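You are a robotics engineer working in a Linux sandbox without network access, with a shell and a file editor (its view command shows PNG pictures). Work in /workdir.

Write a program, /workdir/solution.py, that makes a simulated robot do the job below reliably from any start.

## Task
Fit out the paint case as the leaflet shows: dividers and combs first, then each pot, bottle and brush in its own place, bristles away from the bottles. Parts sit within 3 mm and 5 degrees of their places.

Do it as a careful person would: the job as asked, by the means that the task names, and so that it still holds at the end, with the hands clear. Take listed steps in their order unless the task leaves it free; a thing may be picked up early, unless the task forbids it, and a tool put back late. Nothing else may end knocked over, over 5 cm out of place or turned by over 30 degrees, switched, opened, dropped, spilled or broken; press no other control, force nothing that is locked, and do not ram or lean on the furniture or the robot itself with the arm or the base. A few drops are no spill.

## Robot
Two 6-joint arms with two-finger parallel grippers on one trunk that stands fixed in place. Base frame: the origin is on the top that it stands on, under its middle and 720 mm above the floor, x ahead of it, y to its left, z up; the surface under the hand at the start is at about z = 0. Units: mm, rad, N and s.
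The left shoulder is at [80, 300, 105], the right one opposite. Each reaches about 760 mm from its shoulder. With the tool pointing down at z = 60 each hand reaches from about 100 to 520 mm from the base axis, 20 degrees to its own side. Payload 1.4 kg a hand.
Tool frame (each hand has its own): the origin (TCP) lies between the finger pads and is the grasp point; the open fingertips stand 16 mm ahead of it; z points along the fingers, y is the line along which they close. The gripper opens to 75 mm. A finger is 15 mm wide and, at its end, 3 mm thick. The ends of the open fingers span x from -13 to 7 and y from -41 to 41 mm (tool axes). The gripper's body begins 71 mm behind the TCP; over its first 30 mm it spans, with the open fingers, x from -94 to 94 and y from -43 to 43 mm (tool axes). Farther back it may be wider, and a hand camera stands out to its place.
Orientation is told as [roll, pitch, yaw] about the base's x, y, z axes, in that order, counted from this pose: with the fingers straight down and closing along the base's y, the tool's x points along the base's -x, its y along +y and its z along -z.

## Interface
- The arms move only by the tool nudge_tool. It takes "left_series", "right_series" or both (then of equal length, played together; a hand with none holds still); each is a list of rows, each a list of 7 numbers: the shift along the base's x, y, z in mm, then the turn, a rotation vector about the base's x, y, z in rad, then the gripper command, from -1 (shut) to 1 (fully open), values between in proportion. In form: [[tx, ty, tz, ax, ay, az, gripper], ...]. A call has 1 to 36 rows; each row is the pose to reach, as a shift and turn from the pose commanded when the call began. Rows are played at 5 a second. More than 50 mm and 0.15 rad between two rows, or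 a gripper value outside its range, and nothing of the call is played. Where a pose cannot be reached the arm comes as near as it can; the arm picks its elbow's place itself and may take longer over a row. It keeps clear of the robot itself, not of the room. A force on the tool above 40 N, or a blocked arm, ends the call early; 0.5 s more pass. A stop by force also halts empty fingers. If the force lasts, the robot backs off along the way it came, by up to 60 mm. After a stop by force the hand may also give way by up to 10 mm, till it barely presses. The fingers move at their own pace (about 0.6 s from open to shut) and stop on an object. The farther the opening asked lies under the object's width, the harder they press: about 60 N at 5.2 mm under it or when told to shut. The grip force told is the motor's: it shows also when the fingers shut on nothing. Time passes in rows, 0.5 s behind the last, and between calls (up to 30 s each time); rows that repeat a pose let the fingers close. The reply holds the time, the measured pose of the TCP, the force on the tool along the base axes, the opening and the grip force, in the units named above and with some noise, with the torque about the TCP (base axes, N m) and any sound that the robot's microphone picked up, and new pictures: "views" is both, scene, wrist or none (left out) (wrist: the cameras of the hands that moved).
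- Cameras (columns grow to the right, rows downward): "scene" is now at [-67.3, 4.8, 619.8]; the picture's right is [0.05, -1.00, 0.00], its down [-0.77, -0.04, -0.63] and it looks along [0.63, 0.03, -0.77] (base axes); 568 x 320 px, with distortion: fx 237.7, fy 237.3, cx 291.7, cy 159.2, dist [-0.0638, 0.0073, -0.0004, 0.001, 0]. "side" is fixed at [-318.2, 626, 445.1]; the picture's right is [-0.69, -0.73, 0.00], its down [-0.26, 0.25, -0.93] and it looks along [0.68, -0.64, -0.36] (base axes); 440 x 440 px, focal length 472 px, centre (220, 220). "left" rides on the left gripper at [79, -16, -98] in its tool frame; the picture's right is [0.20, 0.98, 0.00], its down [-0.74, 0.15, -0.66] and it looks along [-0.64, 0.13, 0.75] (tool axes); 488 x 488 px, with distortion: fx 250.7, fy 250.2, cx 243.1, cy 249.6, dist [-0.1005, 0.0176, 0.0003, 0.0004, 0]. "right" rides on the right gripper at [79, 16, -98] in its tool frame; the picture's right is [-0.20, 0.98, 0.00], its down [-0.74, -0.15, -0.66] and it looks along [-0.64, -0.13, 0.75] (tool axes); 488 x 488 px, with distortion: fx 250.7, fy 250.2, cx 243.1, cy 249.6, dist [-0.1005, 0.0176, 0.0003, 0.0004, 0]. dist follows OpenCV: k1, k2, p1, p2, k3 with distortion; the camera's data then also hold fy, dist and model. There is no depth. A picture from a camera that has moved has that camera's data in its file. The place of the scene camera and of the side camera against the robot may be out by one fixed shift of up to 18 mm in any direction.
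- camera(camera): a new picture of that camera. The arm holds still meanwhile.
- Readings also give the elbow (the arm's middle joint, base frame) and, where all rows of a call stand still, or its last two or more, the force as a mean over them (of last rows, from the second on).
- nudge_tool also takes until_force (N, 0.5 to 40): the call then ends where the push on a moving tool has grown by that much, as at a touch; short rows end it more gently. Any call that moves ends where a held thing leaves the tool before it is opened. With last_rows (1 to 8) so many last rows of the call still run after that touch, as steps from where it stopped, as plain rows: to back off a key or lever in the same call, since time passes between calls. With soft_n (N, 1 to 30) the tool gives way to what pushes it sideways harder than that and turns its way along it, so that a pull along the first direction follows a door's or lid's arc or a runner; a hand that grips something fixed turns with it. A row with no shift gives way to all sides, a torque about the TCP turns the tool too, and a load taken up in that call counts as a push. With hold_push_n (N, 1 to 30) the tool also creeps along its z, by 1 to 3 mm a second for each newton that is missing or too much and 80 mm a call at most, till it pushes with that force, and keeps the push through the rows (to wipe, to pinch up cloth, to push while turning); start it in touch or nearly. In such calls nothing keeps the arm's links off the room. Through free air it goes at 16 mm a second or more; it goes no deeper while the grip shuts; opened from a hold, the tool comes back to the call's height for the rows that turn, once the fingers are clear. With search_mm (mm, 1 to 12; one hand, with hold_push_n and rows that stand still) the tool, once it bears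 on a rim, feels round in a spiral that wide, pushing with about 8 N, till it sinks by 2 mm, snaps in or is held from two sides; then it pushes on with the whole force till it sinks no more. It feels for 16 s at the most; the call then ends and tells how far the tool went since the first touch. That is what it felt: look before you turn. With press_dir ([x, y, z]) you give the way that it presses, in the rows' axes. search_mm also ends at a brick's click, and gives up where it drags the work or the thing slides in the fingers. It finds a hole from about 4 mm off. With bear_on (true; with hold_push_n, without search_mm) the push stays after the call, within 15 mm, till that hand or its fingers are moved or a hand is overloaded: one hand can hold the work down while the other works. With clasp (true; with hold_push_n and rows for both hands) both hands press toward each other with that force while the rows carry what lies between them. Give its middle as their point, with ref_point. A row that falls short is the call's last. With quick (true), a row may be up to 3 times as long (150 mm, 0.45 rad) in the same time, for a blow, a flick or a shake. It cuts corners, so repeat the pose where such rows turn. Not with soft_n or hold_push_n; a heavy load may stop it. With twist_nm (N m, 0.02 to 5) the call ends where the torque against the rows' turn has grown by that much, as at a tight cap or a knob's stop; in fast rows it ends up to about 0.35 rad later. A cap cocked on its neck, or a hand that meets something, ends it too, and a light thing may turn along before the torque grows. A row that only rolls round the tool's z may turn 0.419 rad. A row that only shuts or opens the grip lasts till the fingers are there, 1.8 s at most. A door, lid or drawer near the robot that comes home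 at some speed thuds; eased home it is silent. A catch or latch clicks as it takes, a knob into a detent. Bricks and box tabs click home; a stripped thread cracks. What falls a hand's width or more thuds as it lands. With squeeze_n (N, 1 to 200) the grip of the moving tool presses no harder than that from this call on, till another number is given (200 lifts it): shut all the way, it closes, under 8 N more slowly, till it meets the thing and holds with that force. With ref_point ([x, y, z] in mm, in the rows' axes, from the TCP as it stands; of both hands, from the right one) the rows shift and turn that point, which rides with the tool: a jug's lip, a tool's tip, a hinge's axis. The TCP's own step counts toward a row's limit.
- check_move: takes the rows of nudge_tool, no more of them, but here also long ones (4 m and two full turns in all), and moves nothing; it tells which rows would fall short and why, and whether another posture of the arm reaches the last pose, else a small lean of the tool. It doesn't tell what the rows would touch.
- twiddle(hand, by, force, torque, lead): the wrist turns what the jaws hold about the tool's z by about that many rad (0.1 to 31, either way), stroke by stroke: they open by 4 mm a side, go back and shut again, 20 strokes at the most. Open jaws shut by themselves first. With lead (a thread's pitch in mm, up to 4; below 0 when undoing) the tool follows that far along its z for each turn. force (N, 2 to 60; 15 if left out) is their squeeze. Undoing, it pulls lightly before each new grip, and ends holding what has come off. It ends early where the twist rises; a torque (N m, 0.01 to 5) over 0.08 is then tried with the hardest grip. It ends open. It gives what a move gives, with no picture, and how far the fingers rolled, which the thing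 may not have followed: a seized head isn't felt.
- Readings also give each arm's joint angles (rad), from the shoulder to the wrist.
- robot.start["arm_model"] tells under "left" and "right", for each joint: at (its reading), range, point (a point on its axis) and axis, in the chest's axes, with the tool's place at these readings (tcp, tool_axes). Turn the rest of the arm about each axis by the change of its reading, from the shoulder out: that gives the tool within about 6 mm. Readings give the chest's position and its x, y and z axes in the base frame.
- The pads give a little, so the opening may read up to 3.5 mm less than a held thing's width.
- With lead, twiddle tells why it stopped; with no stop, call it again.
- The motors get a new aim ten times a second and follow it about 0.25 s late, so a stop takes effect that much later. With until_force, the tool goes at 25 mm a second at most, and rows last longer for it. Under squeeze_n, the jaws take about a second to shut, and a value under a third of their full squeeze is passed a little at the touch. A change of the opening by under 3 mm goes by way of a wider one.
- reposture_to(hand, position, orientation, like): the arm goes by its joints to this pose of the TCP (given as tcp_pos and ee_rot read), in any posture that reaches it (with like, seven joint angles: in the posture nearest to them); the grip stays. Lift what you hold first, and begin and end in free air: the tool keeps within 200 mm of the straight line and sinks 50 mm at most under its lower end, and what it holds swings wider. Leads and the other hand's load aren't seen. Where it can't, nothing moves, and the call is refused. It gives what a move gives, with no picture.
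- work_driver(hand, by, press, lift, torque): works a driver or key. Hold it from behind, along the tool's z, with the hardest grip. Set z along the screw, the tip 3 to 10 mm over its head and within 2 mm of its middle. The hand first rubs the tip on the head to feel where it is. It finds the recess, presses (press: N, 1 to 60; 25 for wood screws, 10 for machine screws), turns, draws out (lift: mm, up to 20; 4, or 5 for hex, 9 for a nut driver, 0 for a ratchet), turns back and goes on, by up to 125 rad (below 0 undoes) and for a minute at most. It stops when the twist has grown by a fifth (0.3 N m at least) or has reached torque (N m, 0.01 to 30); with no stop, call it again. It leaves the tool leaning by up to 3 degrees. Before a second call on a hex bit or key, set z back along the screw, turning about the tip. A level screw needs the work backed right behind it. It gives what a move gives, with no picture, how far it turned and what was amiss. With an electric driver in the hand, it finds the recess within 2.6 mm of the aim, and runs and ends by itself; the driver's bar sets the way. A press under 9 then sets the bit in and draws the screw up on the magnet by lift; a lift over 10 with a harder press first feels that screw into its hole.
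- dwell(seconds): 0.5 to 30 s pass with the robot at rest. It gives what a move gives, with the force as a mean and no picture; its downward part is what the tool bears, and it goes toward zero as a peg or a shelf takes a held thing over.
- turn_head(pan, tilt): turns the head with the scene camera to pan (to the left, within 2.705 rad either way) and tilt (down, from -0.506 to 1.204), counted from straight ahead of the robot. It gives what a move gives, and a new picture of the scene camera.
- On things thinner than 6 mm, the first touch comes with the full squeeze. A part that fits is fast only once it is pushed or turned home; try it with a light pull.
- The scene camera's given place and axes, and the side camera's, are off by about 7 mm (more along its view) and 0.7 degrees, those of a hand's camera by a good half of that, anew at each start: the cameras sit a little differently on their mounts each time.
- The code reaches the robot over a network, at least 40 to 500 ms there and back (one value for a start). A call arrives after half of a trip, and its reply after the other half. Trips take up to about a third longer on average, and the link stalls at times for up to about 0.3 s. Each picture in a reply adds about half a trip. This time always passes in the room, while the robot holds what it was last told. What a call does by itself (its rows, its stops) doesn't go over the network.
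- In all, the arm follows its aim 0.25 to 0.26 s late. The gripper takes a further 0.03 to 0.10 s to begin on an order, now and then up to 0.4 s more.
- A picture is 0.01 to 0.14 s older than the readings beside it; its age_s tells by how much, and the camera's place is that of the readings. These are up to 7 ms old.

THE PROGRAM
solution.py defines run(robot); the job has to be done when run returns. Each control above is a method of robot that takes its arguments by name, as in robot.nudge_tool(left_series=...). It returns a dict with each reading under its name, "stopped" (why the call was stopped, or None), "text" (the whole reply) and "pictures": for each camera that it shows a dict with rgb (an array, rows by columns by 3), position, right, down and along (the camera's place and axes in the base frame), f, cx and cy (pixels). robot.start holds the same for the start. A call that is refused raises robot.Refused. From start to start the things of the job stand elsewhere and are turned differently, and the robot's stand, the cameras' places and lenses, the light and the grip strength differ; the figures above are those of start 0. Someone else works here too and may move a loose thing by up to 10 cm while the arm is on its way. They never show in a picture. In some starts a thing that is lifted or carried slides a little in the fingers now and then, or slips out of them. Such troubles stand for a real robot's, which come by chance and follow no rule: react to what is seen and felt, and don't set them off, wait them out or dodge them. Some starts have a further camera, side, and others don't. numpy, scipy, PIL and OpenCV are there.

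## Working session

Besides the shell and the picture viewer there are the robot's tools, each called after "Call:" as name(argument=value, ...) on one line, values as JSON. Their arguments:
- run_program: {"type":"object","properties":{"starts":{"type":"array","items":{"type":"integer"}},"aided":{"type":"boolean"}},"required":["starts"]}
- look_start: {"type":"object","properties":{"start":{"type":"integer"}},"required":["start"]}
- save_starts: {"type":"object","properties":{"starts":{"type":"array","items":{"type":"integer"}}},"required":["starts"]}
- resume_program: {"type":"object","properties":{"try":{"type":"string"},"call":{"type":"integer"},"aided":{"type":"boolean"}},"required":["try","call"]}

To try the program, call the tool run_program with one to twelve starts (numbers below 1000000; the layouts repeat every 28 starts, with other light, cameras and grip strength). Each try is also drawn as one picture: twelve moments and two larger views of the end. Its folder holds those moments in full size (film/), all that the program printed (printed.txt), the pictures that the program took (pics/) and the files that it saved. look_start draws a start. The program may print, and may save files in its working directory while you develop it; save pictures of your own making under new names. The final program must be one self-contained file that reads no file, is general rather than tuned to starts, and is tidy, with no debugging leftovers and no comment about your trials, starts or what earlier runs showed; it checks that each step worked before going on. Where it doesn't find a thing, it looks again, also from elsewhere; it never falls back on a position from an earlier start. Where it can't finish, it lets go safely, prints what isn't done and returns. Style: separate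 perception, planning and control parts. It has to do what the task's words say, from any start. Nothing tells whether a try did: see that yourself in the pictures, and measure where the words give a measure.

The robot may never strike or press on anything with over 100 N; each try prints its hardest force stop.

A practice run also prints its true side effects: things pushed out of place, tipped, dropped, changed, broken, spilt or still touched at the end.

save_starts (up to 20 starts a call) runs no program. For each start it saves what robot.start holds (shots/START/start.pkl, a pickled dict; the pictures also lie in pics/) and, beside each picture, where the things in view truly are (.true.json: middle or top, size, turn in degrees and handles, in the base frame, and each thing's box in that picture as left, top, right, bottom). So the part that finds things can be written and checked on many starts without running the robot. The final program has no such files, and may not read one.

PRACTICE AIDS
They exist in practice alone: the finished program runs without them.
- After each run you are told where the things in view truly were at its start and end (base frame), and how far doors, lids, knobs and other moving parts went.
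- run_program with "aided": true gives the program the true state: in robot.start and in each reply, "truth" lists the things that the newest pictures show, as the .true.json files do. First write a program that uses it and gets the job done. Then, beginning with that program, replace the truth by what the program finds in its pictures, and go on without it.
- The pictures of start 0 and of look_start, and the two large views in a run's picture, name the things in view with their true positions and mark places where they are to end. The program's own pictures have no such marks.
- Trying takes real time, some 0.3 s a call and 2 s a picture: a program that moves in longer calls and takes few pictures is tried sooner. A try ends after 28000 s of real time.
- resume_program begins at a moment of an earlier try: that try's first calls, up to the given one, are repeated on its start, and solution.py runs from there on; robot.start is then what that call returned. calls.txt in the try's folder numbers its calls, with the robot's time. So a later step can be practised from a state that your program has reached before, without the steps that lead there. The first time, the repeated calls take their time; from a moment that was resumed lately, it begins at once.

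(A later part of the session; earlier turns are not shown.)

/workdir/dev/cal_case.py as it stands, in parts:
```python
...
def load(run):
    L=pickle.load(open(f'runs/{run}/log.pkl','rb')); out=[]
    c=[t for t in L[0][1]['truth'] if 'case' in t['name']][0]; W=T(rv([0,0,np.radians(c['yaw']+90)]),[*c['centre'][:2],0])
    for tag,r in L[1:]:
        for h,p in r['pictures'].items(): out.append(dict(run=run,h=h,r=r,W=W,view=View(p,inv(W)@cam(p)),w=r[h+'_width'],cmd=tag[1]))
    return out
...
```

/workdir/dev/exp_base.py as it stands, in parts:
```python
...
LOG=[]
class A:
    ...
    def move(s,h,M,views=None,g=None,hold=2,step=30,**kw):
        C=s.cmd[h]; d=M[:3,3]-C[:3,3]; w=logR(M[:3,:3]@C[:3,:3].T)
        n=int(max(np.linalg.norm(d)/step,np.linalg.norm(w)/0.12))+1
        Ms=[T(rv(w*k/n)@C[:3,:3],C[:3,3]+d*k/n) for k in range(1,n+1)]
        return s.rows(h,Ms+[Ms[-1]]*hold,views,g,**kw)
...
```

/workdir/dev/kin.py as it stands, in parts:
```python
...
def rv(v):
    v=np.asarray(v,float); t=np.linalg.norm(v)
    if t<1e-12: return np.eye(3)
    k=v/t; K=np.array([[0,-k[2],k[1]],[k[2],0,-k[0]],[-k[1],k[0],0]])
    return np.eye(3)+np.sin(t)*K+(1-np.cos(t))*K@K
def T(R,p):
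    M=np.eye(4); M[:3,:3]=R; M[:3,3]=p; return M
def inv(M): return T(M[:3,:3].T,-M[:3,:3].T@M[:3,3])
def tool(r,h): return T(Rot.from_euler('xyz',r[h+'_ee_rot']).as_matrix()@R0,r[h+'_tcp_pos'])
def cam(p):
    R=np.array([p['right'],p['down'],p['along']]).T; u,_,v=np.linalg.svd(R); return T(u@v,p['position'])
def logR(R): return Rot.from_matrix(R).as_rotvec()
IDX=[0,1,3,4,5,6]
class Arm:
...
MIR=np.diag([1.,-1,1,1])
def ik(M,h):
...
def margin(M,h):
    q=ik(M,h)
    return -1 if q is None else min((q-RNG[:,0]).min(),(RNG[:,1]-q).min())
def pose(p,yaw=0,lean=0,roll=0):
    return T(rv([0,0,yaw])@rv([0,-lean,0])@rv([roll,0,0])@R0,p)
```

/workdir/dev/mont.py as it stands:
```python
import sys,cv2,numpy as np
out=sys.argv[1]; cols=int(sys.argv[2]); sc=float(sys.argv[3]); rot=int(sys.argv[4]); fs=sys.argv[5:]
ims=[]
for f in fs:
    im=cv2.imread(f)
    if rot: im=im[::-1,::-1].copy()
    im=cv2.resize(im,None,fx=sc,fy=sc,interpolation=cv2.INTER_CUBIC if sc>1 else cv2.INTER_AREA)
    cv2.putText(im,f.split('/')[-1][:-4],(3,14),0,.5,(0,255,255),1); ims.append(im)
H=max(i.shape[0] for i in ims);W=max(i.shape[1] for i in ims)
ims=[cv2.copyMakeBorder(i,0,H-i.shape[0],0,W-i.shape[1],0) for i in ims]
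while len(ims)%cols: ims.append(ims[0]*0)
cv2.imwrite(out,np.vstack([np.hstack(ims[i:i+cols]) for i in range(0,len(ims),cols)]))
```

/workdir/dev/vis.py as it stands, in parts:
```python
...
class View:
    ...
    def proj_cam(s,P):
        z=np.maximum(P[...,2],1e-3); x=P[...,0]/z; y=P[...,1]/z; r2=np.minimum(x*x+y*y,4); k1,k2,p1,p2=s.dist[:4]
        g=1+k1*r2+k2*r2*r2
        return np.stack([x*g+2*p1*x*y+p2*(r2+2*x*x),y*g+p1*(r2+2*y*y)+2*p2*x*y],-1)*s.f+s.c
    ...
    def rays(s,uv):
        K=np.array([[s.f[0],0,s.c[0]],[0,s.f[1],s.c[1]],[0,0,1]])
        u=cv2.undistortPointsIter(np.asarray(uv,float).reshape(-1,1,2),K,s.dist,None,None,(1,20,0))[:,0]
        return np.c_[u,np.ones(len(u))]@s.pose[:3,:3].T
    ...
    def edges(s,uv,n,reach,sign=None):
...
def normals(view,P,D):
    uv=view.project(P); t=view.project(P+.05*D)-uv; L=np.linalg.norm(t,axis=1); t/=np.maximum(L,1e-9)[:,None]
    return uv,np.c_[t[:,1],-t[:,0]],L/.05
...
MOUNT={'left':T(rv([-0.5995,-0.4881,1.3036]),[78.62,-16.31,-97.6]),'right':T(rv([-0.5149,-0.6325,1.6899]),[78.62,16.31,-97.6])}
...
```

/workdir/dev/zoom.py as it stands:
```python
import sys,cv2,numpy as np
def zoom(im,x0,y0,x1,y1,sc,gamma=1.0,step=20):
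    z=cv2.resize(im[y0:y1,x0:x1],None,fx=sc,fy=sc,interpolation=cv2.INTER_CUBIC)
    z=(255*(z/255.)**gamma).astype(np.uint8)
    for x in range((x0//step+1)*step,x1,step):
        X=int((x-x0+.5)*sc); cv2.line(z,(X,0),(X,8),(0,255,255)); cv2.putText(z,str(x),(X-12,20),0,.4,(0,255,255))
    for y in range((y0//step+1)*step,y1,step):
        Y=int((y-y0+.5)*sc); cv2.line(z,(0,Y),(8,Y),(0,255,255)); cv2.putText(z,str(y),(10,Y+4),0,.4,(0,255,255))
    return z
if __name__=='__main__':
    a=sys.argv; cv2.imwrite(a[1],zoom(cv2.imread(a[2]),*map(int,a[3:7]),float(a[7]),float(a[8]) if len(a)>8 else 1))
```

```bash
cd /workdir; cat > dev/cal_arm.py <<'E'
import sys; sys.path.insert(0,'dev')
from cal_case import *
obs=sum([load(r) for r in ('005_start0','005_start12','005_start25')],[])
par,poses,qs=pickle.load(open('dev/poses1.pkl','rb'))
s0=pickle.load(open('shots/0/start.pkl','rb')); arms={h:Arm(s0['arm_model'][h]) for h in ('left','right')}
for o,C,q in zip(obs,poses,qs):
    o['C']=T(np.eye(3),[0,0,44-par['H']])@C; o['q']=q
    o['Tr']=cam(o['r']['pictures'][o['h']])@inv(MOUNT[o['h']]); o['j']=ik(o['Tr'],o['h']); o['jr']=np.array(o['r'][o['h']+'_joint angles'])[IDX]; o['jc']=ik(o['cmd'],o['h']); o['Tt']=tool(o['r'],o['h'])
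obs=[o for o in obs if o['q']>.85]
pickle.dump([{k:v for k,v in o.items() if k not in('view','r')} for o in obs],open('dev/armobs.pkl','wb'))
np.set_printoptions(precision=1,suppress=True,linewidth=200)
for run in ('005_start0','005_start25'):
  for h in ('left','right'):
    print(run,h)
    for o in [o for o in obs if o['run']==run and o['h']==h][:12]:
        Tt=o['W']@o['C']@inv(MOUNT[h]); dq=ik(Tt,h)-o['j']
        print(np.round(o['j']*57.3),'dp',Tt[:3,3]-o['Tr'][:3,3],'dr',logR(Tt[:3,:3]@o['Tr'][:3,:3].T)*57.3,'dq',dq*57.3)
E
python3 dev/cal_arm.py
```

```text
005_start0 left
[ 41.  32.  56.  71.  76. -38.] dp [ 1.6 -0.3 -4.6] dr [0.5 2.1 2.9] dq [-0.3  2.2 -2.7  1.8 -0.1  2.8]
[39. 24. 74. 81. 86. 18.] dp [ 3.3  0.6 -4.8] dr [0.6 0.8 3.1] dq [-0.7  1.1 -0.3  0.1  0.   2.4]
[ 60.   6.  95.  58.  95. -16.] dp [ 2.4  0.1 -7.1] dr [0.5 1.5 2.8] dq [-0.7  1.6 -0.5  0.3 -0.3  2.3]
[ 63.  38.  46.  83. 115.  75.] dp [ 7.5  7.4 -6.7] dr [0.1 0.5 2.5] dq [-1.3 -0.6  2.5 -1.  -0.1  1.4]
[ 45.  28.  64.  63.  89. -34.] dp [ 0.3 -1.8 -6. ] dr [0.  1.8 2.4] dq [-0.1  1.9 -2.   1.4 -0.2  2.6]
[ 27.  19.  75.  67.  71. -24.] dp [ 2.  -2.  -2.7] dr [-0.1  2.2  2.7] dq [-0.2  1.8 -1.9  1.1 -0.2  2.8]
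[ 53.   9.  91.  71. 108.  69.] dp [ 5.3  7.  -5.2] dr [0.2 0.4 2.9] dq [-1.5  0.1  1.  -0.2  0.   1.5]
[34. 35. 46. 83. 79. -3.] dp [ 2.8 -1.5 -3.9] dr [0.2 1.7 2.8] dq [-0.3  2.2 -2.8  1.5 -0.1  2.6]
[51. 44. 38. 77. 97. 23.] dp [ 6.1  2.5 -6.5] dr [0.1 1.4 2.5] dq [-1.1  2.1 -2.4  1.4 -0.5  1.8]
[35. 21. 70. 77. 86.  1.] dp [ 2.8 -0.7 -3.8] dr [0.3 1.3 3. ] dq [-0.5  1.6 -1.4  0.8 -0.   2.6]
[37. 39. 54. 79. 80. 21.] dp [ 5.9  3.1 -5. ] dr [0.6 1.3 3.2] dq [-1.   1.5 -1.2  0.7 -0.   2.2]
[37.  8. 94. 60. 97. 58.] dp [ 4.9  6.  -4.8] dr [-0.2  1.   2.9] dq [-1.5  0.6  0.3 -0.  -0.3  1.6]
005_start0 right
[ 41.  -1. 107.  56.  84.  32.] dp [  4.2  -8.2 -14.1] dr [-1.9  1.8 -0.6] dq [-1.6  2.   0.9 -0.1 -0.1 -1. ]
[51. 26. 74. 83. 98. 51.] dp [  5.4 -12.7 -10.3] dr [-1.8  1.4 -0.7] dq [-1.9  0.6  1.9 -0.4  0.2 -1.2]
[ 49.  45.  43.  74.  99. -21.] dp [  6.9  -8.2 -12.9] dr [-1.9  1.8 -0.1] dq [-1.3  2.7 -2.1  1.9 -0.4 -1.2]
[51. 27. 63. 79. 95. 36.] dp [  6.3 -11.6 -13.1] dr [-2.1  1.6 -0.5] dq [-1.7  0.9  1.6 -0.  -0.  -1.2]
[ 43.  25.  70.  84. 110.  91.] dp [  0.6 -11.7 -11.8] dr [-1.5  2.  -0.3] dq [-1.4  0.3  2.2 -0.5 -0.2 -1.2]
[ 52. -19. 126.  38. 100. -11.] dp [  9.7  -7.5 -14.1] dr [-1.8  1.8 -0. ] dq [-3.2  2.4  0.6 -0.9 -2.  -2.5]
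[ 50.  16.  80.  79. 104. -30.] dp [ 7.7 -8.3 -9.3] dr [-1.6  2.2 -0.3] dq [-2.2  1.9 -0.2  0.6 -0.8 -1.9]
[47. 12. 85. 72. 97. 35.] dp [  3.7 -10.3 -12.3] dr [-1.9  1.7 -0.2] dq [-1.6  1.   1.5 -0.2 -0.1 -1.4]
[ 38.  14.  78.  69. 116.  62.] dp [  3.9  -9.5 -12.7] dr [-1.5  2.4 -0.2] dq [-1.7  1.5  0.4  0.3 -0.7 -1.5]
[49. 17. 80. 73. 95. 54.] dp [  4.6 -11.8 -13.4] dr [-2.1  1.5 -0.6] dq [-1.7  0.8  1.8 -0.1  0.1 -1.1]
[41. 24. 71. 81. 75. 17.] dp [  2.1  -6.6 -10.9] dr [-1.8  1.8 -0.4] dq [-0.9  1.4  0.7  0.5  0.2 -0.5]
[35. 20. 83. 47. 70. -8.] dp [  5.   -2.7 -14.5] dr [-1.3  2.2 -0.2] dq [-0.8  3.  -1.5  1.3 -0.4 -0.5]
005_start25 left
[31. 11. 92. 73. 97. 81.] dp [ 1.8  6.4 -0.6] dr [ 2.   1.3 -2.4] dq [-0.6  1.8 -2.1  2.2  0.9 -3. ]
[ 42.  31.  58.  70.  76. -37.] dp [ 2.6  4.1 -2.6] dr [ 2.2  0.1 -2. ] dq [-0.1  2.  -3.   3.1  0.8 -2.6]
[40. 23. 76. 81. 87. 19.] dp [3.1 2.4 0.2] dr [ 1.8  0.7 -2.7] dq [ 0.1  2.2 -3.   2.6  0.9 -2.5]
[ 61.   5.  96.  57.  96. -14.] dp [ 4.7  4.2 -2.7] dr [ 3.1 -0.3 -2. ] dq [-0.3  1.7 -1.5  2.1  0.8 -2.8]
[ 64.  37.  46.  84. 115.  76.] dp [ 6.1  7.9 -2.9] dr [ 3.7  0.1 -2.2] dq [-0.7  2.4 -3.6  3.1  0.9 -3.6]
[ 46.  27.  66.  62.  90. -34.] dp [ 1.5  2.3 -3.4] dr [ 2.8  0.3 -2.3] dq [ 0.1  2.  -2.6  2.8  0.7 -2.7]
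[ 27.  17.  77.  66.  71. -23.] dp [ 0.9  1.4 -1.7] dr [ 1.8  0.4 -2.2] dq [ 0.3  1.8 -2.4  2.6  0.7 -2.3]
[ 55.   8.  92.  72. 109.  71.] dp [ 4.4  6.8 -1.2] dr [ 3.3  0.5 -2.2] dq [-0.6  1.7 -1.8  2.   1.1 -3.2]
[35. 33. 50. 81. 79. -2.] dp [ 1.4  1.9 -1.6] dr [ 2.1  0.3 -2.3] dq [ 0.3  2.9 -4.7  3.7  1.  -2.4]
[52. 44. 40. 76. 97. 24.] dp [ 5.2  6.  -3.6] dr [ 3.   0.3 -2.3] dq [-0.4  4.  -6.8  4.9  0.7 -3.1]
[36. 19. 72. 77. 86.  2.] dp [ 1.6  2.2 -0.5] dr [ 2.2  0.7 -2.4] dq [ 0.3  2.1 -2.9  2.7  0.9 -2.4]
[38. 37. 58. 78. 80. 22.] dp [ 4.3  5.4 -1.6] dr [ 1.9  0.3 -2.2] dq [-0.3  2.5 -4.   3.3  1.  -2.7]
005_start25 right
[ 42.  -3. 108.  56.  84.  33.] dp [-9.4  3.1  5.8] dr [ 0.4  1.2 -0.9] dq [ 1.2 -0.8 -0.5  1.6 -0.4  2.3]
[51. 24. 77. 83. 98. 52.] dp [-7.   6.8  1.5] dr [ 0.8  0.8 -1.6] dq [ 0.8  0.2 -0.5  0.6 -1.2  2.4]
[ 49.  42.  49.  72.  99. -20.] dp [-11.2  -1.9  -1.9] dr [ 0.2  1.3 -0.6] dq [ 0.5 -1.9  3.3 -0.5 -0.7  1.4]
[52. 25. 65. 78. 95. 37.] dp [-9.3  3.1  2.1] dr [ 0.5  1.1 -1. ] dq [ 0.8 -0.5  0.2  0.6 -0.8  2. ]
[ 44.  22.  73.  83. 110.  92.] dp [-3.6  9.6  2. ] dr [ 1.4  0.7 -0.8] dq [ 0.8  0.9 -1.7  1.  -1.4  1.8]
[ 54. -21. 126.  39. 101. -10.] dp [-12.8  -3.5  -1.1] dr [ 0.3  1.3 -0.2] dq [ 1.4 -1.8  0.9  1.8 -0.1  2.1]
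[ 51.  14.  82.  79. 104. -29.] dp [-11.2  -1.6   3.3] dr [ 0.   1.5 -1.1] dq [ 0.7 -0.5 -0.3  2.2 -1.1  1.9]
[48. 10. 87. 71. 97. 36.] dp [-10.7   5.4   2.7] dr [ 0.6  1.1 -0.8] dq [ 1.4 -0.3 -0.3  1.1 -0.7  2.4]
[ 38.  12.  81.  69. 116.  62.] dp [-7.3  9.6  1.3] dr [ 1.5  0.6 -0.2] dq [ 1.3  0.  -0.6  1.  -1.1  2.1]
[50. 15. 82. 72. 94. 54.] dp [-7.4  5.2  3.3] dr [ 0.6  1.  -1. ] dq [ 0.9  0.  -0.7  1.  -0.8  2.1]
[42. 22. 74. 80. 75. 18.] dp [-8.8  2.6  6.5] dr [ 0.3  1.  -0.9] dq [ 0.8 -0.8 -0.2  1.  -0.8  1.8]
[ 57.  38.  51.  80. 119.  99.] dp [-3.5  7.  -0.2] dr [ 1.1  1.2 -0.7] dq [ 0.4  1.6 -2.9  1.8 -1.3  1.5]
```

```bash
cd /workdir; cat > dev/cal_arm2.py <<'E'
import sys; sys.path.insert(0,'dev')
from vis import *
import pickle
from scipy.optimize import least_squares
np.set_printoptions(precision=2,suppress=True,linewidth=200)
obs=pickle.load(open('dev/armobs.pkl','rb'))
def chain(q):
    P=[];A=[]; R=rv([0,0,-q[0]]); p=np.array([60.,300,105]); P.append(p);A.append(np.array([0,0,-1.]))
    p=p+R@[20,0,0]; t=R[:,1]; P.append(p);A.append(t)
    p=p+R@rv([0,q[1],0])@[0,0,264.]; P.append(p);A.append(t)
    p=p+R@rv([0,q[1]+q[2]-.24,0])@[0,0,252.3]; P.append(p);A.append(t)
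    R=R@rv([0,q[1]+q[2]+q[3],0]); p=p+R@[0,0,74.]; P.append(p);A.append(-R[:,0])
    R=R@rv([np.pi/2-q[4],0,0]); P.append(p);A.append(-R[:,2]); R=R@rv([0,0,-q[5]])
    return T(R,p+R@[44,0,166.3]),np.array(P),np.array(A)
def fk(q,h):
    M=chain(q)[0]; return M if h=='left' else MIR@M@MIR
def grav(q):
    M,P,A=chain(q); tau=np.zeros(6)
    for m,c,n in ((1.2,(P[1]+P[2])/2,2),(.9,(P[2]+P[3])/2,3),(.45,P[3]*.3+P[4]*.7,4),(.4,P[4]+M[:3,2]*20,5),(.75,P[4]+M[:3,2]*80+M[:3,0]*5,6)):
        for i in range(n): tau[i]+=A[i]@np.cross(c-P[i],[0,0,-9.81*m])/1000
    return tau
if __name__=='__main__':
  print(np.abs(fk(obs[0]['j'],'left')-obs[0]['Tr']).max())
  for o in obs: o['g']=grav(o['j']); o['dir']=np.clip((o['jc']-o['j'])/.003,-1,1)
  for key in ('j','jr'):
   for run in ('005_start0','005_start12','005_start25'):
    for h in ('left','right'):
        O=[o for o in obs if o['run']==run and o['h']==h]
        for name,use in (('off',(0,0,0)),('grav',(1,0,0)),('grav+back',(1,1,0)),('grav+scale',(1,0,1))):
            def res(x,full=False):
                R=[]
                for o in O:
                    q=o[key]+x[:6]+use[0]*x[15:21]*o['g']+use[1]*x[21:27]*o['dir']+use[2]*x[27:33]*(o['j']-[.7,.4,1.2,1.2,1.6,.3])
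                    C=fk(q,h)@T(rv(x[9:12]),x[6:9])@MOUNT[h]; Ct=o['W']@T(rv([0,0,x[14]]),[*x[12:14],0])@o['C']
                    a=C@inv(MOUNT[h]); b=Ct@inv(MOUNT[h])
                    R.append(np.r_[a[:3,3]-b[:3,3],logR(a[:3,:3]@b[:3,:3].T)*200])
                if full: return np.array(R)
                return np.r_[np.ravel(R),x/np.r_[[.05]*6,[3]*3,[.007]*3,.3,.3,.005,[.01]*6,[.01]*6,[.03]*6]*.5]
            x=least_squares(res,np.zeros(33),x_scale=np.r_[[.05]*6,[3]*3,[.007]*3,.3,.3,.005,[.01]*18],max_nfev=6).x
            print(key,run,h,name,'rms',res(x,1).std(0),'off',x[:6]*57.3,'mnt',x[6:9],x[9:12]*57.3,*( ['g',x[15:21]*57.3] if name=='grav' else ['b',x[21:27]*57.3] if use[1] else ['s',x[27:33]*100] if use[2] else []))
   break
E
python3 dev/cal_arm2.py
```

```text
1.1368683772161603e-13
j 005_start0 left off rms [0.71 1.01 1.19 0.45 0.39 0.6 ] off [-0.54  0.22  0.45  0.7  -0.15  2.48] mnt [-5.53  0.94  2.77] [ 0.04 -0.29 -0.06]
j 005_start0 left grav rms [0.72 0.94 1.15 0.39 0.34 0.6 ] off [-0.53 -0.07 -1.02  0.86 -0.22  2.45] mnt [-5.56  1.2   4.14] [-0.03 -0.31 -0.06] g [-0.    0.03  0.23  0.28  0.3   0.  ]
j 005_start0 left grav+back rms [0.56 0.71 1.13 0.39 0.32 0.51] off [-0.51  0.23 -0.49  0.63 -0.19  2.43] mnt [-5.56  1.3   2.86] [ 0.01 -0.31 -0.07] b [-0.14  0.03 -0.02  0.01 -0.04 -0.05]
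j 005_start0 left grav+scale rms [0.68 0.89 1.13 0.41 0.29 0.65] off [-0.5   0.5  -1.46  0.69 -0.2   2.49] mnt [-5.61  1.2   3.36] [-0.   -0.36 -0.07] s [-0.59  0.89  0.49  1.16 -0.63  0.01]
j 005_start0 right off rms [0.89 1.17 0.95 0.56 0.77 0.59] off [-0.95  0.94 -0.22  1.96 -0.08  0.11] mnt [-1.42 -3.08  8.11] [-0.03 -0.08  0.04]
j 005_start0 right grav rms [0.86 1.17 0.78 0.62 0.69 0.57] off [-0.94  1.49 -2.47  2.43 -0.13  0.11] mnt [-1.28 -3.35  9.75] [ 0.01 -0.18  0.05] g [ 0.   -0.04  0.29  0.15  0.45 -0.02]
j 005_start0 right grav+back rms [0.61 0.7  0.67 0.62 0.6  0.55] off [-0.97  1.65 -2.52  2.53 -0.16 -0.01] mnt [-1.02 -3.19  9.66] [-0.04 -0.23  0.04] b [-0.21 -0.01  0.14  0.07 -0.1  -0.03]
j 005_start0 right grav+scale rms [0.67 0.65 0.68 0.54 0.47 0.7 ] off [-0.71  2.45 -2.75  2.04 -0.05  0.22] mnt [-1.52 -3.38  8.28] [-0.07 -0.29  0.05] s [-2.64  1.37  1.14  3.08 -1.17  0.13]
j 005_start12 left off rms [0.97 1.32 1.98 0.75 0.57 0.65] off [ 1.4  -1.52  2.09 -4.02  0.3   1.96] mnt [ 4.96 -1.79 -6.19] [-0.29  0.05 -0.01]
j 005_start12 left grav rms [1.08 1.35 1.02 1.05 0.64 0.59] off [ 1.32 -3.49  4.71 -4.11  0.13  1.83] mnt [ 4.57 -2.13 -4.44] [-0.42 -0.02 -0.01] g [ 0.    0.16 -0.39  0.46  1.82  0.18]
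j 005_start12 left grav+back rms [1.02 1.19 1.09 1.13 0.72 0.49] off [ 1.33 -3.35  4.56 -4.17  0.14  1.86] mnt [ 4.57 -2.23 -4.72] [-0.41  0.01 -0.01] b [-0.05 -0.04 -0.13 -0.04 -0.12 -0.08]
j 005_start12 left grav+scale rms [0.84 0.89 1.17 1.02 0.69 0.85] off [ 1.29 -4.51  4.99 -3.88  0.1   1.79] mnt [ 4.16 -1.97 -3.65] [-0.45  0.04 -0.01] s [ 1.4  -2.25 -2.11 -2.87 -1.45  0.  ]
j 005_start12 right off rms [0.67 0.96 1.02 0.79 0.73 0.78] off [-0.97  0.58  0.22  0.91 -1.97  1.64] mnt [-4.79 -1.29  7.37] [-0.05 -0.03  0.05]
j 005_start12 right grav rms [0.58 0.9  0.97 0.66 0.66 0.78] off [-0.96  0.01  0.13  0.97 -2.01  1.61] mnt [-5.01 -1.39  8.74] [ 0.02 -0.06  0.05] g [-0.    0.05  0.01  0.43  0.51  0.13]
j 005_start12 right grav+back rms [0.42 0.65 0.92 0.66 0.55 0.67] off [-1.    0.15  0.18  0.96 -1.97  1.56] mnt [-4.95 -1.19  7.92] [-0.1  -0.11  0.05] b [-0.15 -0.03  0.03  0.   -0.13  0.05]
j 005_start12 right grav+scale rms [0.57 0.68 0.95 0.66 0.57 0.73] off [-0.84 -1.05  1.17  0.82 -1.97  1.65] mnt [-5.46 -1.23  7.6 ] [-0.04 -0.15  0.05] s [-1.38 -1.79  0.06  0.11 -0.91  0.29]
j 005_start25 left off rms [0.75 1.15 0.92 0.39 0.41 0.5 ] off [-0.35  0.81 -0.81  2.11  0.82 -2.82] mnt [-3.02 -2.25  0.31] [ 0.06 -0.12  0.09]
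j 005_start25 left grav rms [0.75 1.04 0.81 0.37 0.42 0.51] off [-0.32  1.05 -3.23  2.28  0.75 -2.86] mnt [-2.93 -1.77  1.45] [-0.03 -0.12  0.08] g [-0.   -0.01  0.37  0.27 -0.37 -0.01]
j 005_start25 left grav+back rms [0.69 0.82 0.8  0.39 0.4  0.4 ] off [-0.27  1.14 -3.06  2.31  0.78 -2.87] mnt [-2.76 -1.72  1.18] [ 0.02 -0.12  0.08] b [-0.13 -0.03 -0.06 -0.06  0.02 -0.05]
j 005_start25 left grav+scale rms [0.61 0.86 0.79 0.37 0.35 0.69] off [-0.26  1.41 -3.18  1.92  0.8  -2.76] mnt [-2.97 -1.84 -0.34] [ 0.03 -0.17  0.08] s [-1.27  0.59  0.89  1.71 -0.12 -0.01]
j 005_start25 right off rms [0.63 0.84 1.13 0.74 0.79 0.69] off [ 0.01  0.21  0.33 -0.12 -0.75  0.99] mnt [ 4.5   5.   -6.17] [-0.29  0.34 -0.05]
j 005_start25 right grav rms [0.56 0.79 0.81 0.59 0.61 0.71] off [ 0.07 -1.    1.41 -0.12 -0.65  1.02] mnt [ 4.19  5.04 -4.36] [-0.28  0.38 -0.05] g [-0.    0.1  -0.17  0.6   1.04  0.01]
j 005_start25 right grav+back rms [0.51 0.71 0.77 0.54 0.52 0.58] off [ 0.11 -0.91  1.48 -0.02 -0.64  0.96] mnt [ 4.46  5.06 -4.57] [-0.33  0.35 -0.05] b [-0.13 -0.07  0.01 -0.04 -0.04  0.09]
j 005_start25 right grav+scale rms [0.63 0.65 0.83 0.56 0.52 0.63] off [ 0.18  0.59  0.39  0.07 -0.6   1.04] mnt [ 3.92  5.07 -4.47] [-0.35  0.3  -0.05] s [-0.84  2.16 -0.17 -0.39 -1.53  0.31]
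```

```bash
cd /workdir
cat dev/kin.py dev/exp_base.py > solution.py; cat >> solution.py <<'E'
def run(robot):
    a=A(robot); rng=np.random.default_rng(2); tr=robot.start['truth']
    find=lambda n:[np.array(t['centre']) for t in tr if n in t['name']]
    def views(h,c,n,d=(30,80),z=(85,130),yaw=(-1.6,1.6),lean=(-.1,.6),gs=(1,)):
        k=0;tries=0
        while k<n and tries<3000:
            tries+=1; y=rng.uniform(*yaw); l=rng.uniform(*lean); zz=rng.uniform(*z); dd=rng.uniform(*d)-(zz-c[2])*np.tan(l+.2)
            M=pose([c[0]+dd*np.cos(y),c[1]+dd*np.sin(y),zz+40*max(l,0)],y,l,rng.uniform(-.25,.25))
            C=a.cmd[h]; dp=M[:3,3]-C[:3,3]; w=logR(M[:3,:3]@C[:3,:3].T)
            if M[0,3]>470 or min(margin(T(rv(w*j/10)@C[:3,:3],C[:3,3]+dp*j/10),h) for j in range(1,11))<0.06: continue
            if robot.check_move(**{h+'_series':[[*map(float,dp),*map(float,w),1]]})['text'].count('fall short'): continue
            a.move(h,M,'wrist',g=gs[k%len(gs)]); k+=1
    a.move('left',pose([390,250,150],0,.3)); a.move('right',pose([390,-300,150],0,.3))
    views('left',find('short')[2],8,z=(70,110))
    views('left',np.array([260,310,20]),8,z=(70,130))
    views('left',find('long')[0],8,z=(70,120),yaw=(-1.6,.5))
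    views('left',find('comb')[0],6,z=(65,90),yaw=(-1.6,.3))
    a.move('left',pose([350,120,150],0,.3))
    for p,l in (([480,-40,150],.6),([500,-60,120],.5),([510,-70,135],.5),([520,-50,150],.55),([500,-90,130],.7),([520,-80,125],.4)):
        a.move('left',pose(p,-.1,l),'wrist')
    a.move('left',pose([350,120,150],0,.5)); a.move('left',pose([390,300,150],0,.3))
    views('right',find('oil')[0],6,z=(105,130))
    views('right',np.array([290,-290,30]),6,z=(105,130))
    views('right',find('yellow')[0],4,z=(100,120),yaw=(-.5,1.6))
    a.move('right',pose([350,-120,150],0,.3))
    for p,l in (([500,-90,120],.5),([515,-100,135],.5),([520,-80,150],.55),([520,-90,120],.4)):
        a.move('right',pose(p,.1,l),'wrist')
    pickle.dump(LOG,open('log.pkl','wb'))
E
python3 - <<'E'
import sys; sys.path.insert(0,'dev')
from cal_case import *
from cal_arm2 import *
# leaflet plane check from earlier picture: where is the bottom edge / lean
L=pickle.load(open('runs/004_start0/log.pkl','rb'))
for i in (4,5,8): print(L[i][0],L[i][1]['left_tcp_pos'])
E
```

```text
('left', [500, -60, 230], [0, -1.2, 0]) [499.7, -60.5, 230.7]
('left', [500, -60, 160], [0, -1.1, 0]) [499.7, -61.3, 166.1]
('left', [500, -50, 110], [0, -0.7, 0]) [501.5, -47.1, 117.3]
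```

Call:
run_program(starts=[0], aided=true)

```text
start 0: the program ran to its end; ended at 175 s after 109 calls; force stops 0; side effects: none; picture: runs/006_start0/film.png
truly, at the start (base frame, mm): wooden paint case middle [383.0, 7.0, 22.0], turned -88.0 degrees; long divider middle [189.0, 43.0, 20.0], turned -93.0 degrees; short divider middle [426.0, 330.0, 20.0], turned -84.0 degrees; short divider middle [430.0, 294.0, 20.0], turned -84.0 degrees; short divider middle [434.0, 258.0, 20.0], turned -84.0 degrees; short divider middle [438.0, 222.0, 20.0], turned -84.0 degrees; short divider middle [443.0, 187.0, 20.0], turned -84.0 degrees; brush comb middle [111.0, 72.0, 15.0], turned -2.0 degrees; brush comb middle [112.0, -105.0, 15.0], turned 3.0 degrees; red paint pot middle [178.0, -274.0, 28.0], turned -89.0 degrees; orange paint pot middle [167.0, -374.0, 28.0], turned 99.0 degrees; yellow paint pot middle [239.0, -142.0, 28.0], turned 76.0 degrees; green paint pot middle [427.0, -404.0, 28.0], turned 171.0 degrees; blue paint pot middle [126.0, -194.0, 28.0], turned 4.0 degrees; purple paint pot middle [345.0, -276.0, 28.0], turned -94.0 degrees; oil bottle middle [436.0, -216.0, 37.0], turned 24.0 degrees
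truly, at the end (base frame, mm): wooden paint case middle [383.0, 7.0, 22.0], turned -88.0 degrees; long divider middle [189.0, 43.0, 20.0], turned -93.0 degrees; short divider middle [426.0, 330.0, 20.0], turned -84.0 degrees; short divider middle [430.0, 294.0, 20.0], turned -84.0 degrees; short divider middle [434.0, 258.0, 20.0], turned -84.0 degrees; short divider middle [438.0, 222.0, 20.0], turned -84.0 degrees; short divider middle [443.0, 187.0, 20.0], turned -84.0 degrees; brush comb middle [111.0, 72.0, 15.0], turned -2.0 degrees; brush comb middle [112.0, -105.0, 15.0], turned 3.0 degrees; red paint pot middle [178.0, -274.0, 28.0], turned -89.0 degrees; orange paint pot middle [167.0, -374.0, 28.0], turned 99.0 degrees; yellow paint pot middle [239.0, -142.0, 28.0], turned 76.0 degrees; green paint pot middle [427.0, -404.0, 28.0], turned 171.0 degrees; blue paint pot middle [126.0, -194.0, 28.0], turned 4.0 degrees; purple paint pot middle [345.0, -276.0, 28.0], turned -94.0 degrees; oil bottle middle [436.0, -216.0, 37.0], turned 24.0 degrees
!! None ["left hand out of reach, approached as far as the arm can: row 1 (row 1: the arm can't take that pose from this posture; short by 18.0 mm and 0.052 rad)"]
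!! None ["left hand out of reach, approached as far as the arm can: row 1 (row 1: the arm can't take that pose from this posture; short by 20.0 mm and 0.0 rad)"]
!! None ["left hand out of reach, approached as far as the arm can: row 3 (row 3: the arm can't take that pose from this posture; short by 10.0 mm and 0.122 rad)"]
```

```bash
cd /workdir; python3 dev/mont.py v/a.png 8 0.48 1 $(ls runs/006_start0/pics/*[tt].png | grep -v 000_); ls runs/006_start0/pics/*t.png | wc -l
```

```text
58
```

View /workdir/v/a.png

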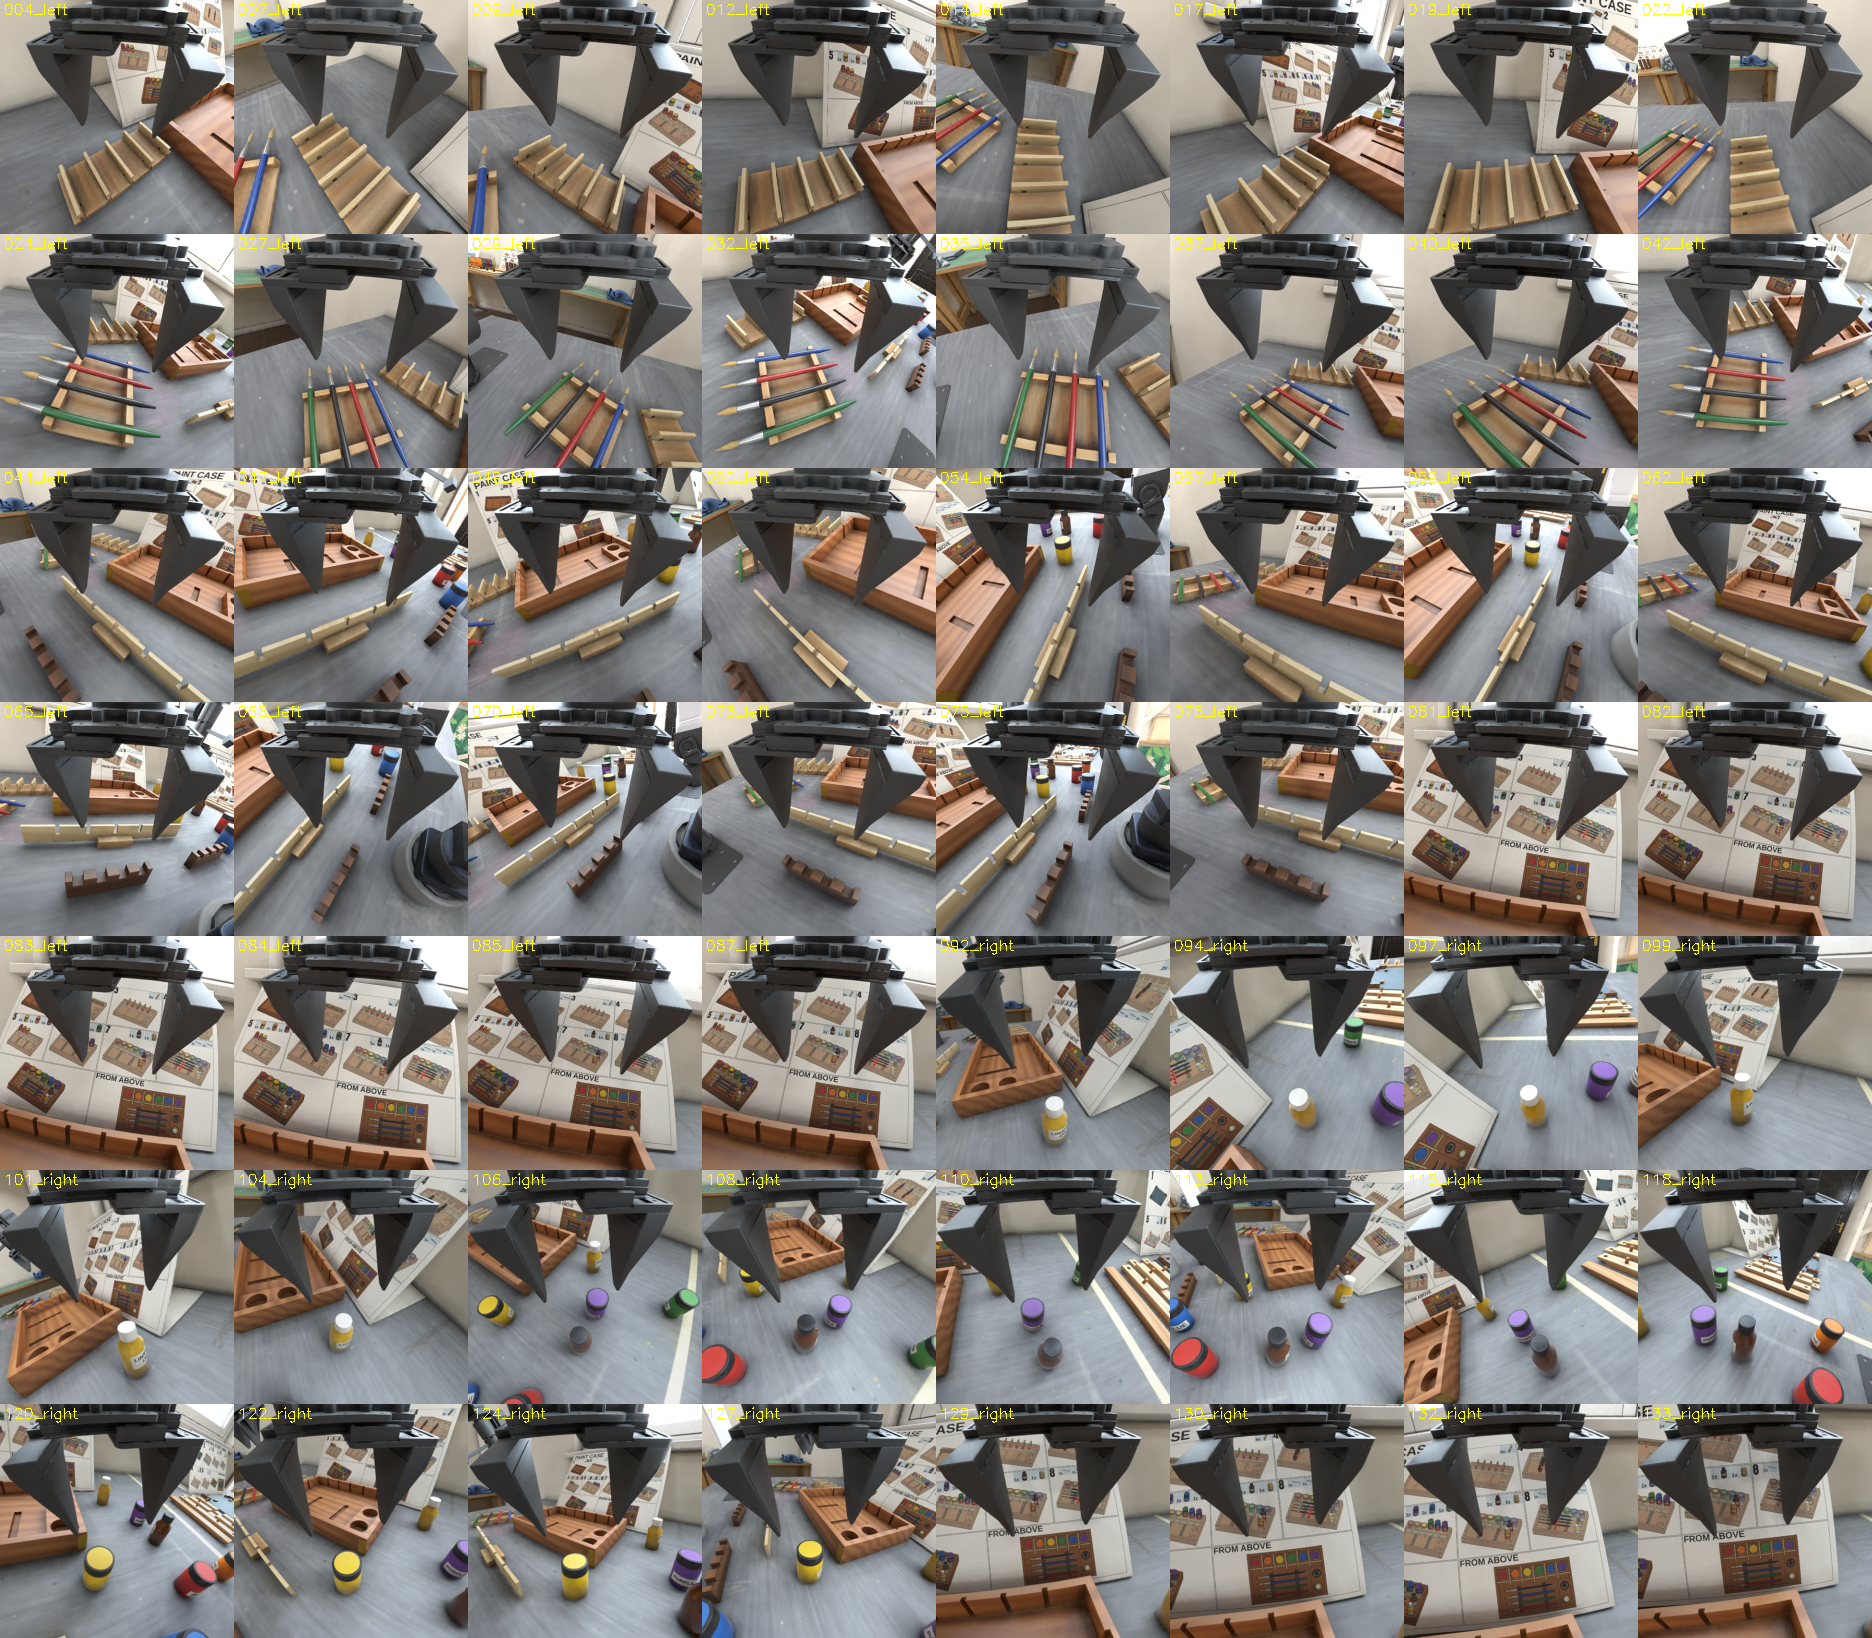

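```bash
cd /workdir; cat > dev/leaf.py <<'E'
import sys; sys.path.insert(0,'dev')
from vis import *
import json
from zoom import zoom
def rect(f,S=4.0):
    p=json.load(open(f+'.json')); p['rgb']=cv2.imread(f+'.png')[...,::-1].copy(); v=View(p,np.eye(4))
    hsv=cv2.cvtColor(p['rgb'],cv2.COLOR_RGB2HSV)
    m=((hsv[...,1]>70)|(hsv[...,2]<70)).astype(np.uint8); m[215:]=0
    m=cv2.morphologyEx(m,cv2.MORPH_CLOSE,np.ones((3,3))); m=cv2.morphologyEx(m,cv2.MORPH_OPEN,np.ones((5,5)))
    cs=cv2.findContours(m,cv2.RETR_EXTERNAL,cv2.CHAIN_APPROX_NONE)[0]
    c=min([c for c in cs if cv2.contourArea(c)>3000],key=lambda c:np.linalg.norm(c[:,0].mean(0)-[240,130]))[:,0].astype(float)
    u=v.rays(c)[:,:2]; q=np.array([u[(u@d).argmax()] for d in ([1,1],[-1,1],[-1,-1],[1,-1])])
    lines=[]
    for a,b in zip(q,np.roll(q,-1,0)):
        t=np.linspace(.08,.92,60)[:,None]; P=np.c_[a+(b-a)*t,np.ones(60)]; D=np.tile(np.r_[b-a,0],(60,1))
        uv,n,_=normals(v,P,D*.1); off,st=v.edges(uv,n,3); e=v.rays(uv+n*off[:,None])[:,:2]
        l=cv2.fitLine(e.astype(np.float32),cv2.DIST_HUBER,.001,1e-4,1e-4).ravel(); lines.append(np.cross([l[2],l[3],1],[l[2]+l[0],l[3]+l[1],1]))
    q=np.array([np.cross(lines[i-1],lines[i]) for i in range(4)]); q=q[:,:2]/q[:,2:]
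    H=cv2.getPerspectiveTransform(np.float32([[-145,-95],[145,-95],[145,95],[-145,95]]),q.astype(np.float32))
    X,Y=np.meshgrid(np.arange(-155,155,1/S),np.arange(-105,105,1/S)); uv=v.proj_cam(np.stack([X,Y,X*0+1],-1)@H.T).astype(np.float32)
    return cv2.remap(p['rgb'][...,::-1],uv[...,0],uv[...,1],cv2.INTER_CUBIC).astype(np.float32)
if __name__=='__main__':
    ims=[rect(f'runs/006_start0/pics/{n}_right') for n in (130,132,133)]
    im=np.mean(ims,0); im=im+1.0*(im-cv2.GaussianBlur(im,(0,0),5)); im=(255*np.clip(im/200,0,1)**.75).astype(np.uint8)
    np.save('dev/leaf.npy',im)
    for y in range(-140,141,20): X=int((155-y)*4); cv2.line(im,(X,0),(X,30),(0,0,255)); cv2.putText(im,str(y),(X+2,14),0,.45,(0,0,255))
    for x in range(-80,81,20): Y=int((105-x)*4); cv2.line(im,(0,Y),(35,Y),(0,0,255)); cv2.putText(im,str(x),(0,Y-3),0,.45,(0,0,255))
    cv2.imwrite('v/a.png',im)
E
python3 dev/leaf.py
```

```text
(no output)
```

View /workdir/v/a.png

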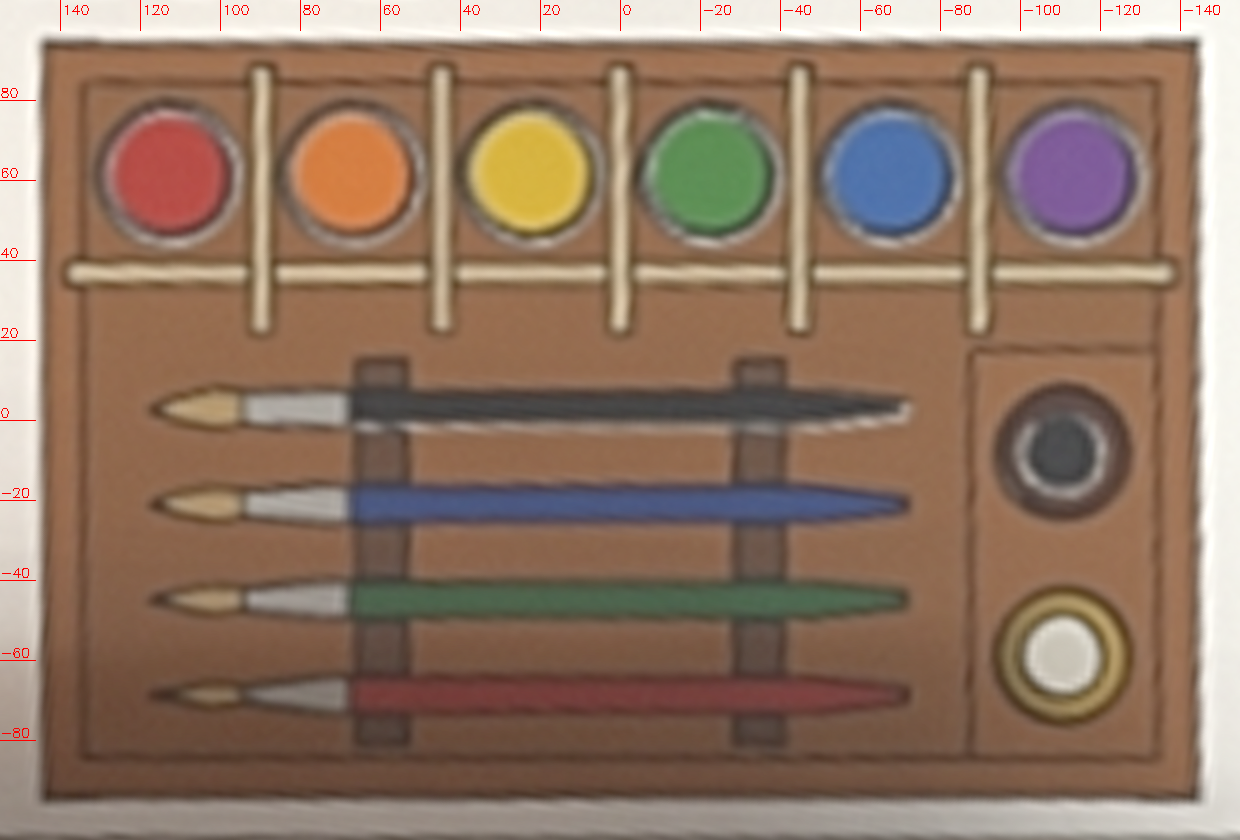

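```bash
cd /workdir
python3 - <<'E'
import sys; sys.path.insert(0,'dev')
from zoom import *
P='runs/006_start0/pics/'
def z(n,x0,y0,w=200,h=150,g=.8): return zoom(cv2.imread(P+n+'.png')[::-1,::-1],x0,y0,x0+w,y0+h,3,g)
r=[[z('022_left',130,335),z('012_left',30,335),z('065_left',130,290)],[z('062_left',120,320),z('118_right',90,270),z('092_right',150,330)],[z('124_right',120,290),z('024_left',170,300),z('024_left',0,280)]]
cv2.imwrite('v/a.png',np.vstack([np.hstack(x) for x in r]))
E
```

```text
(no output)
```

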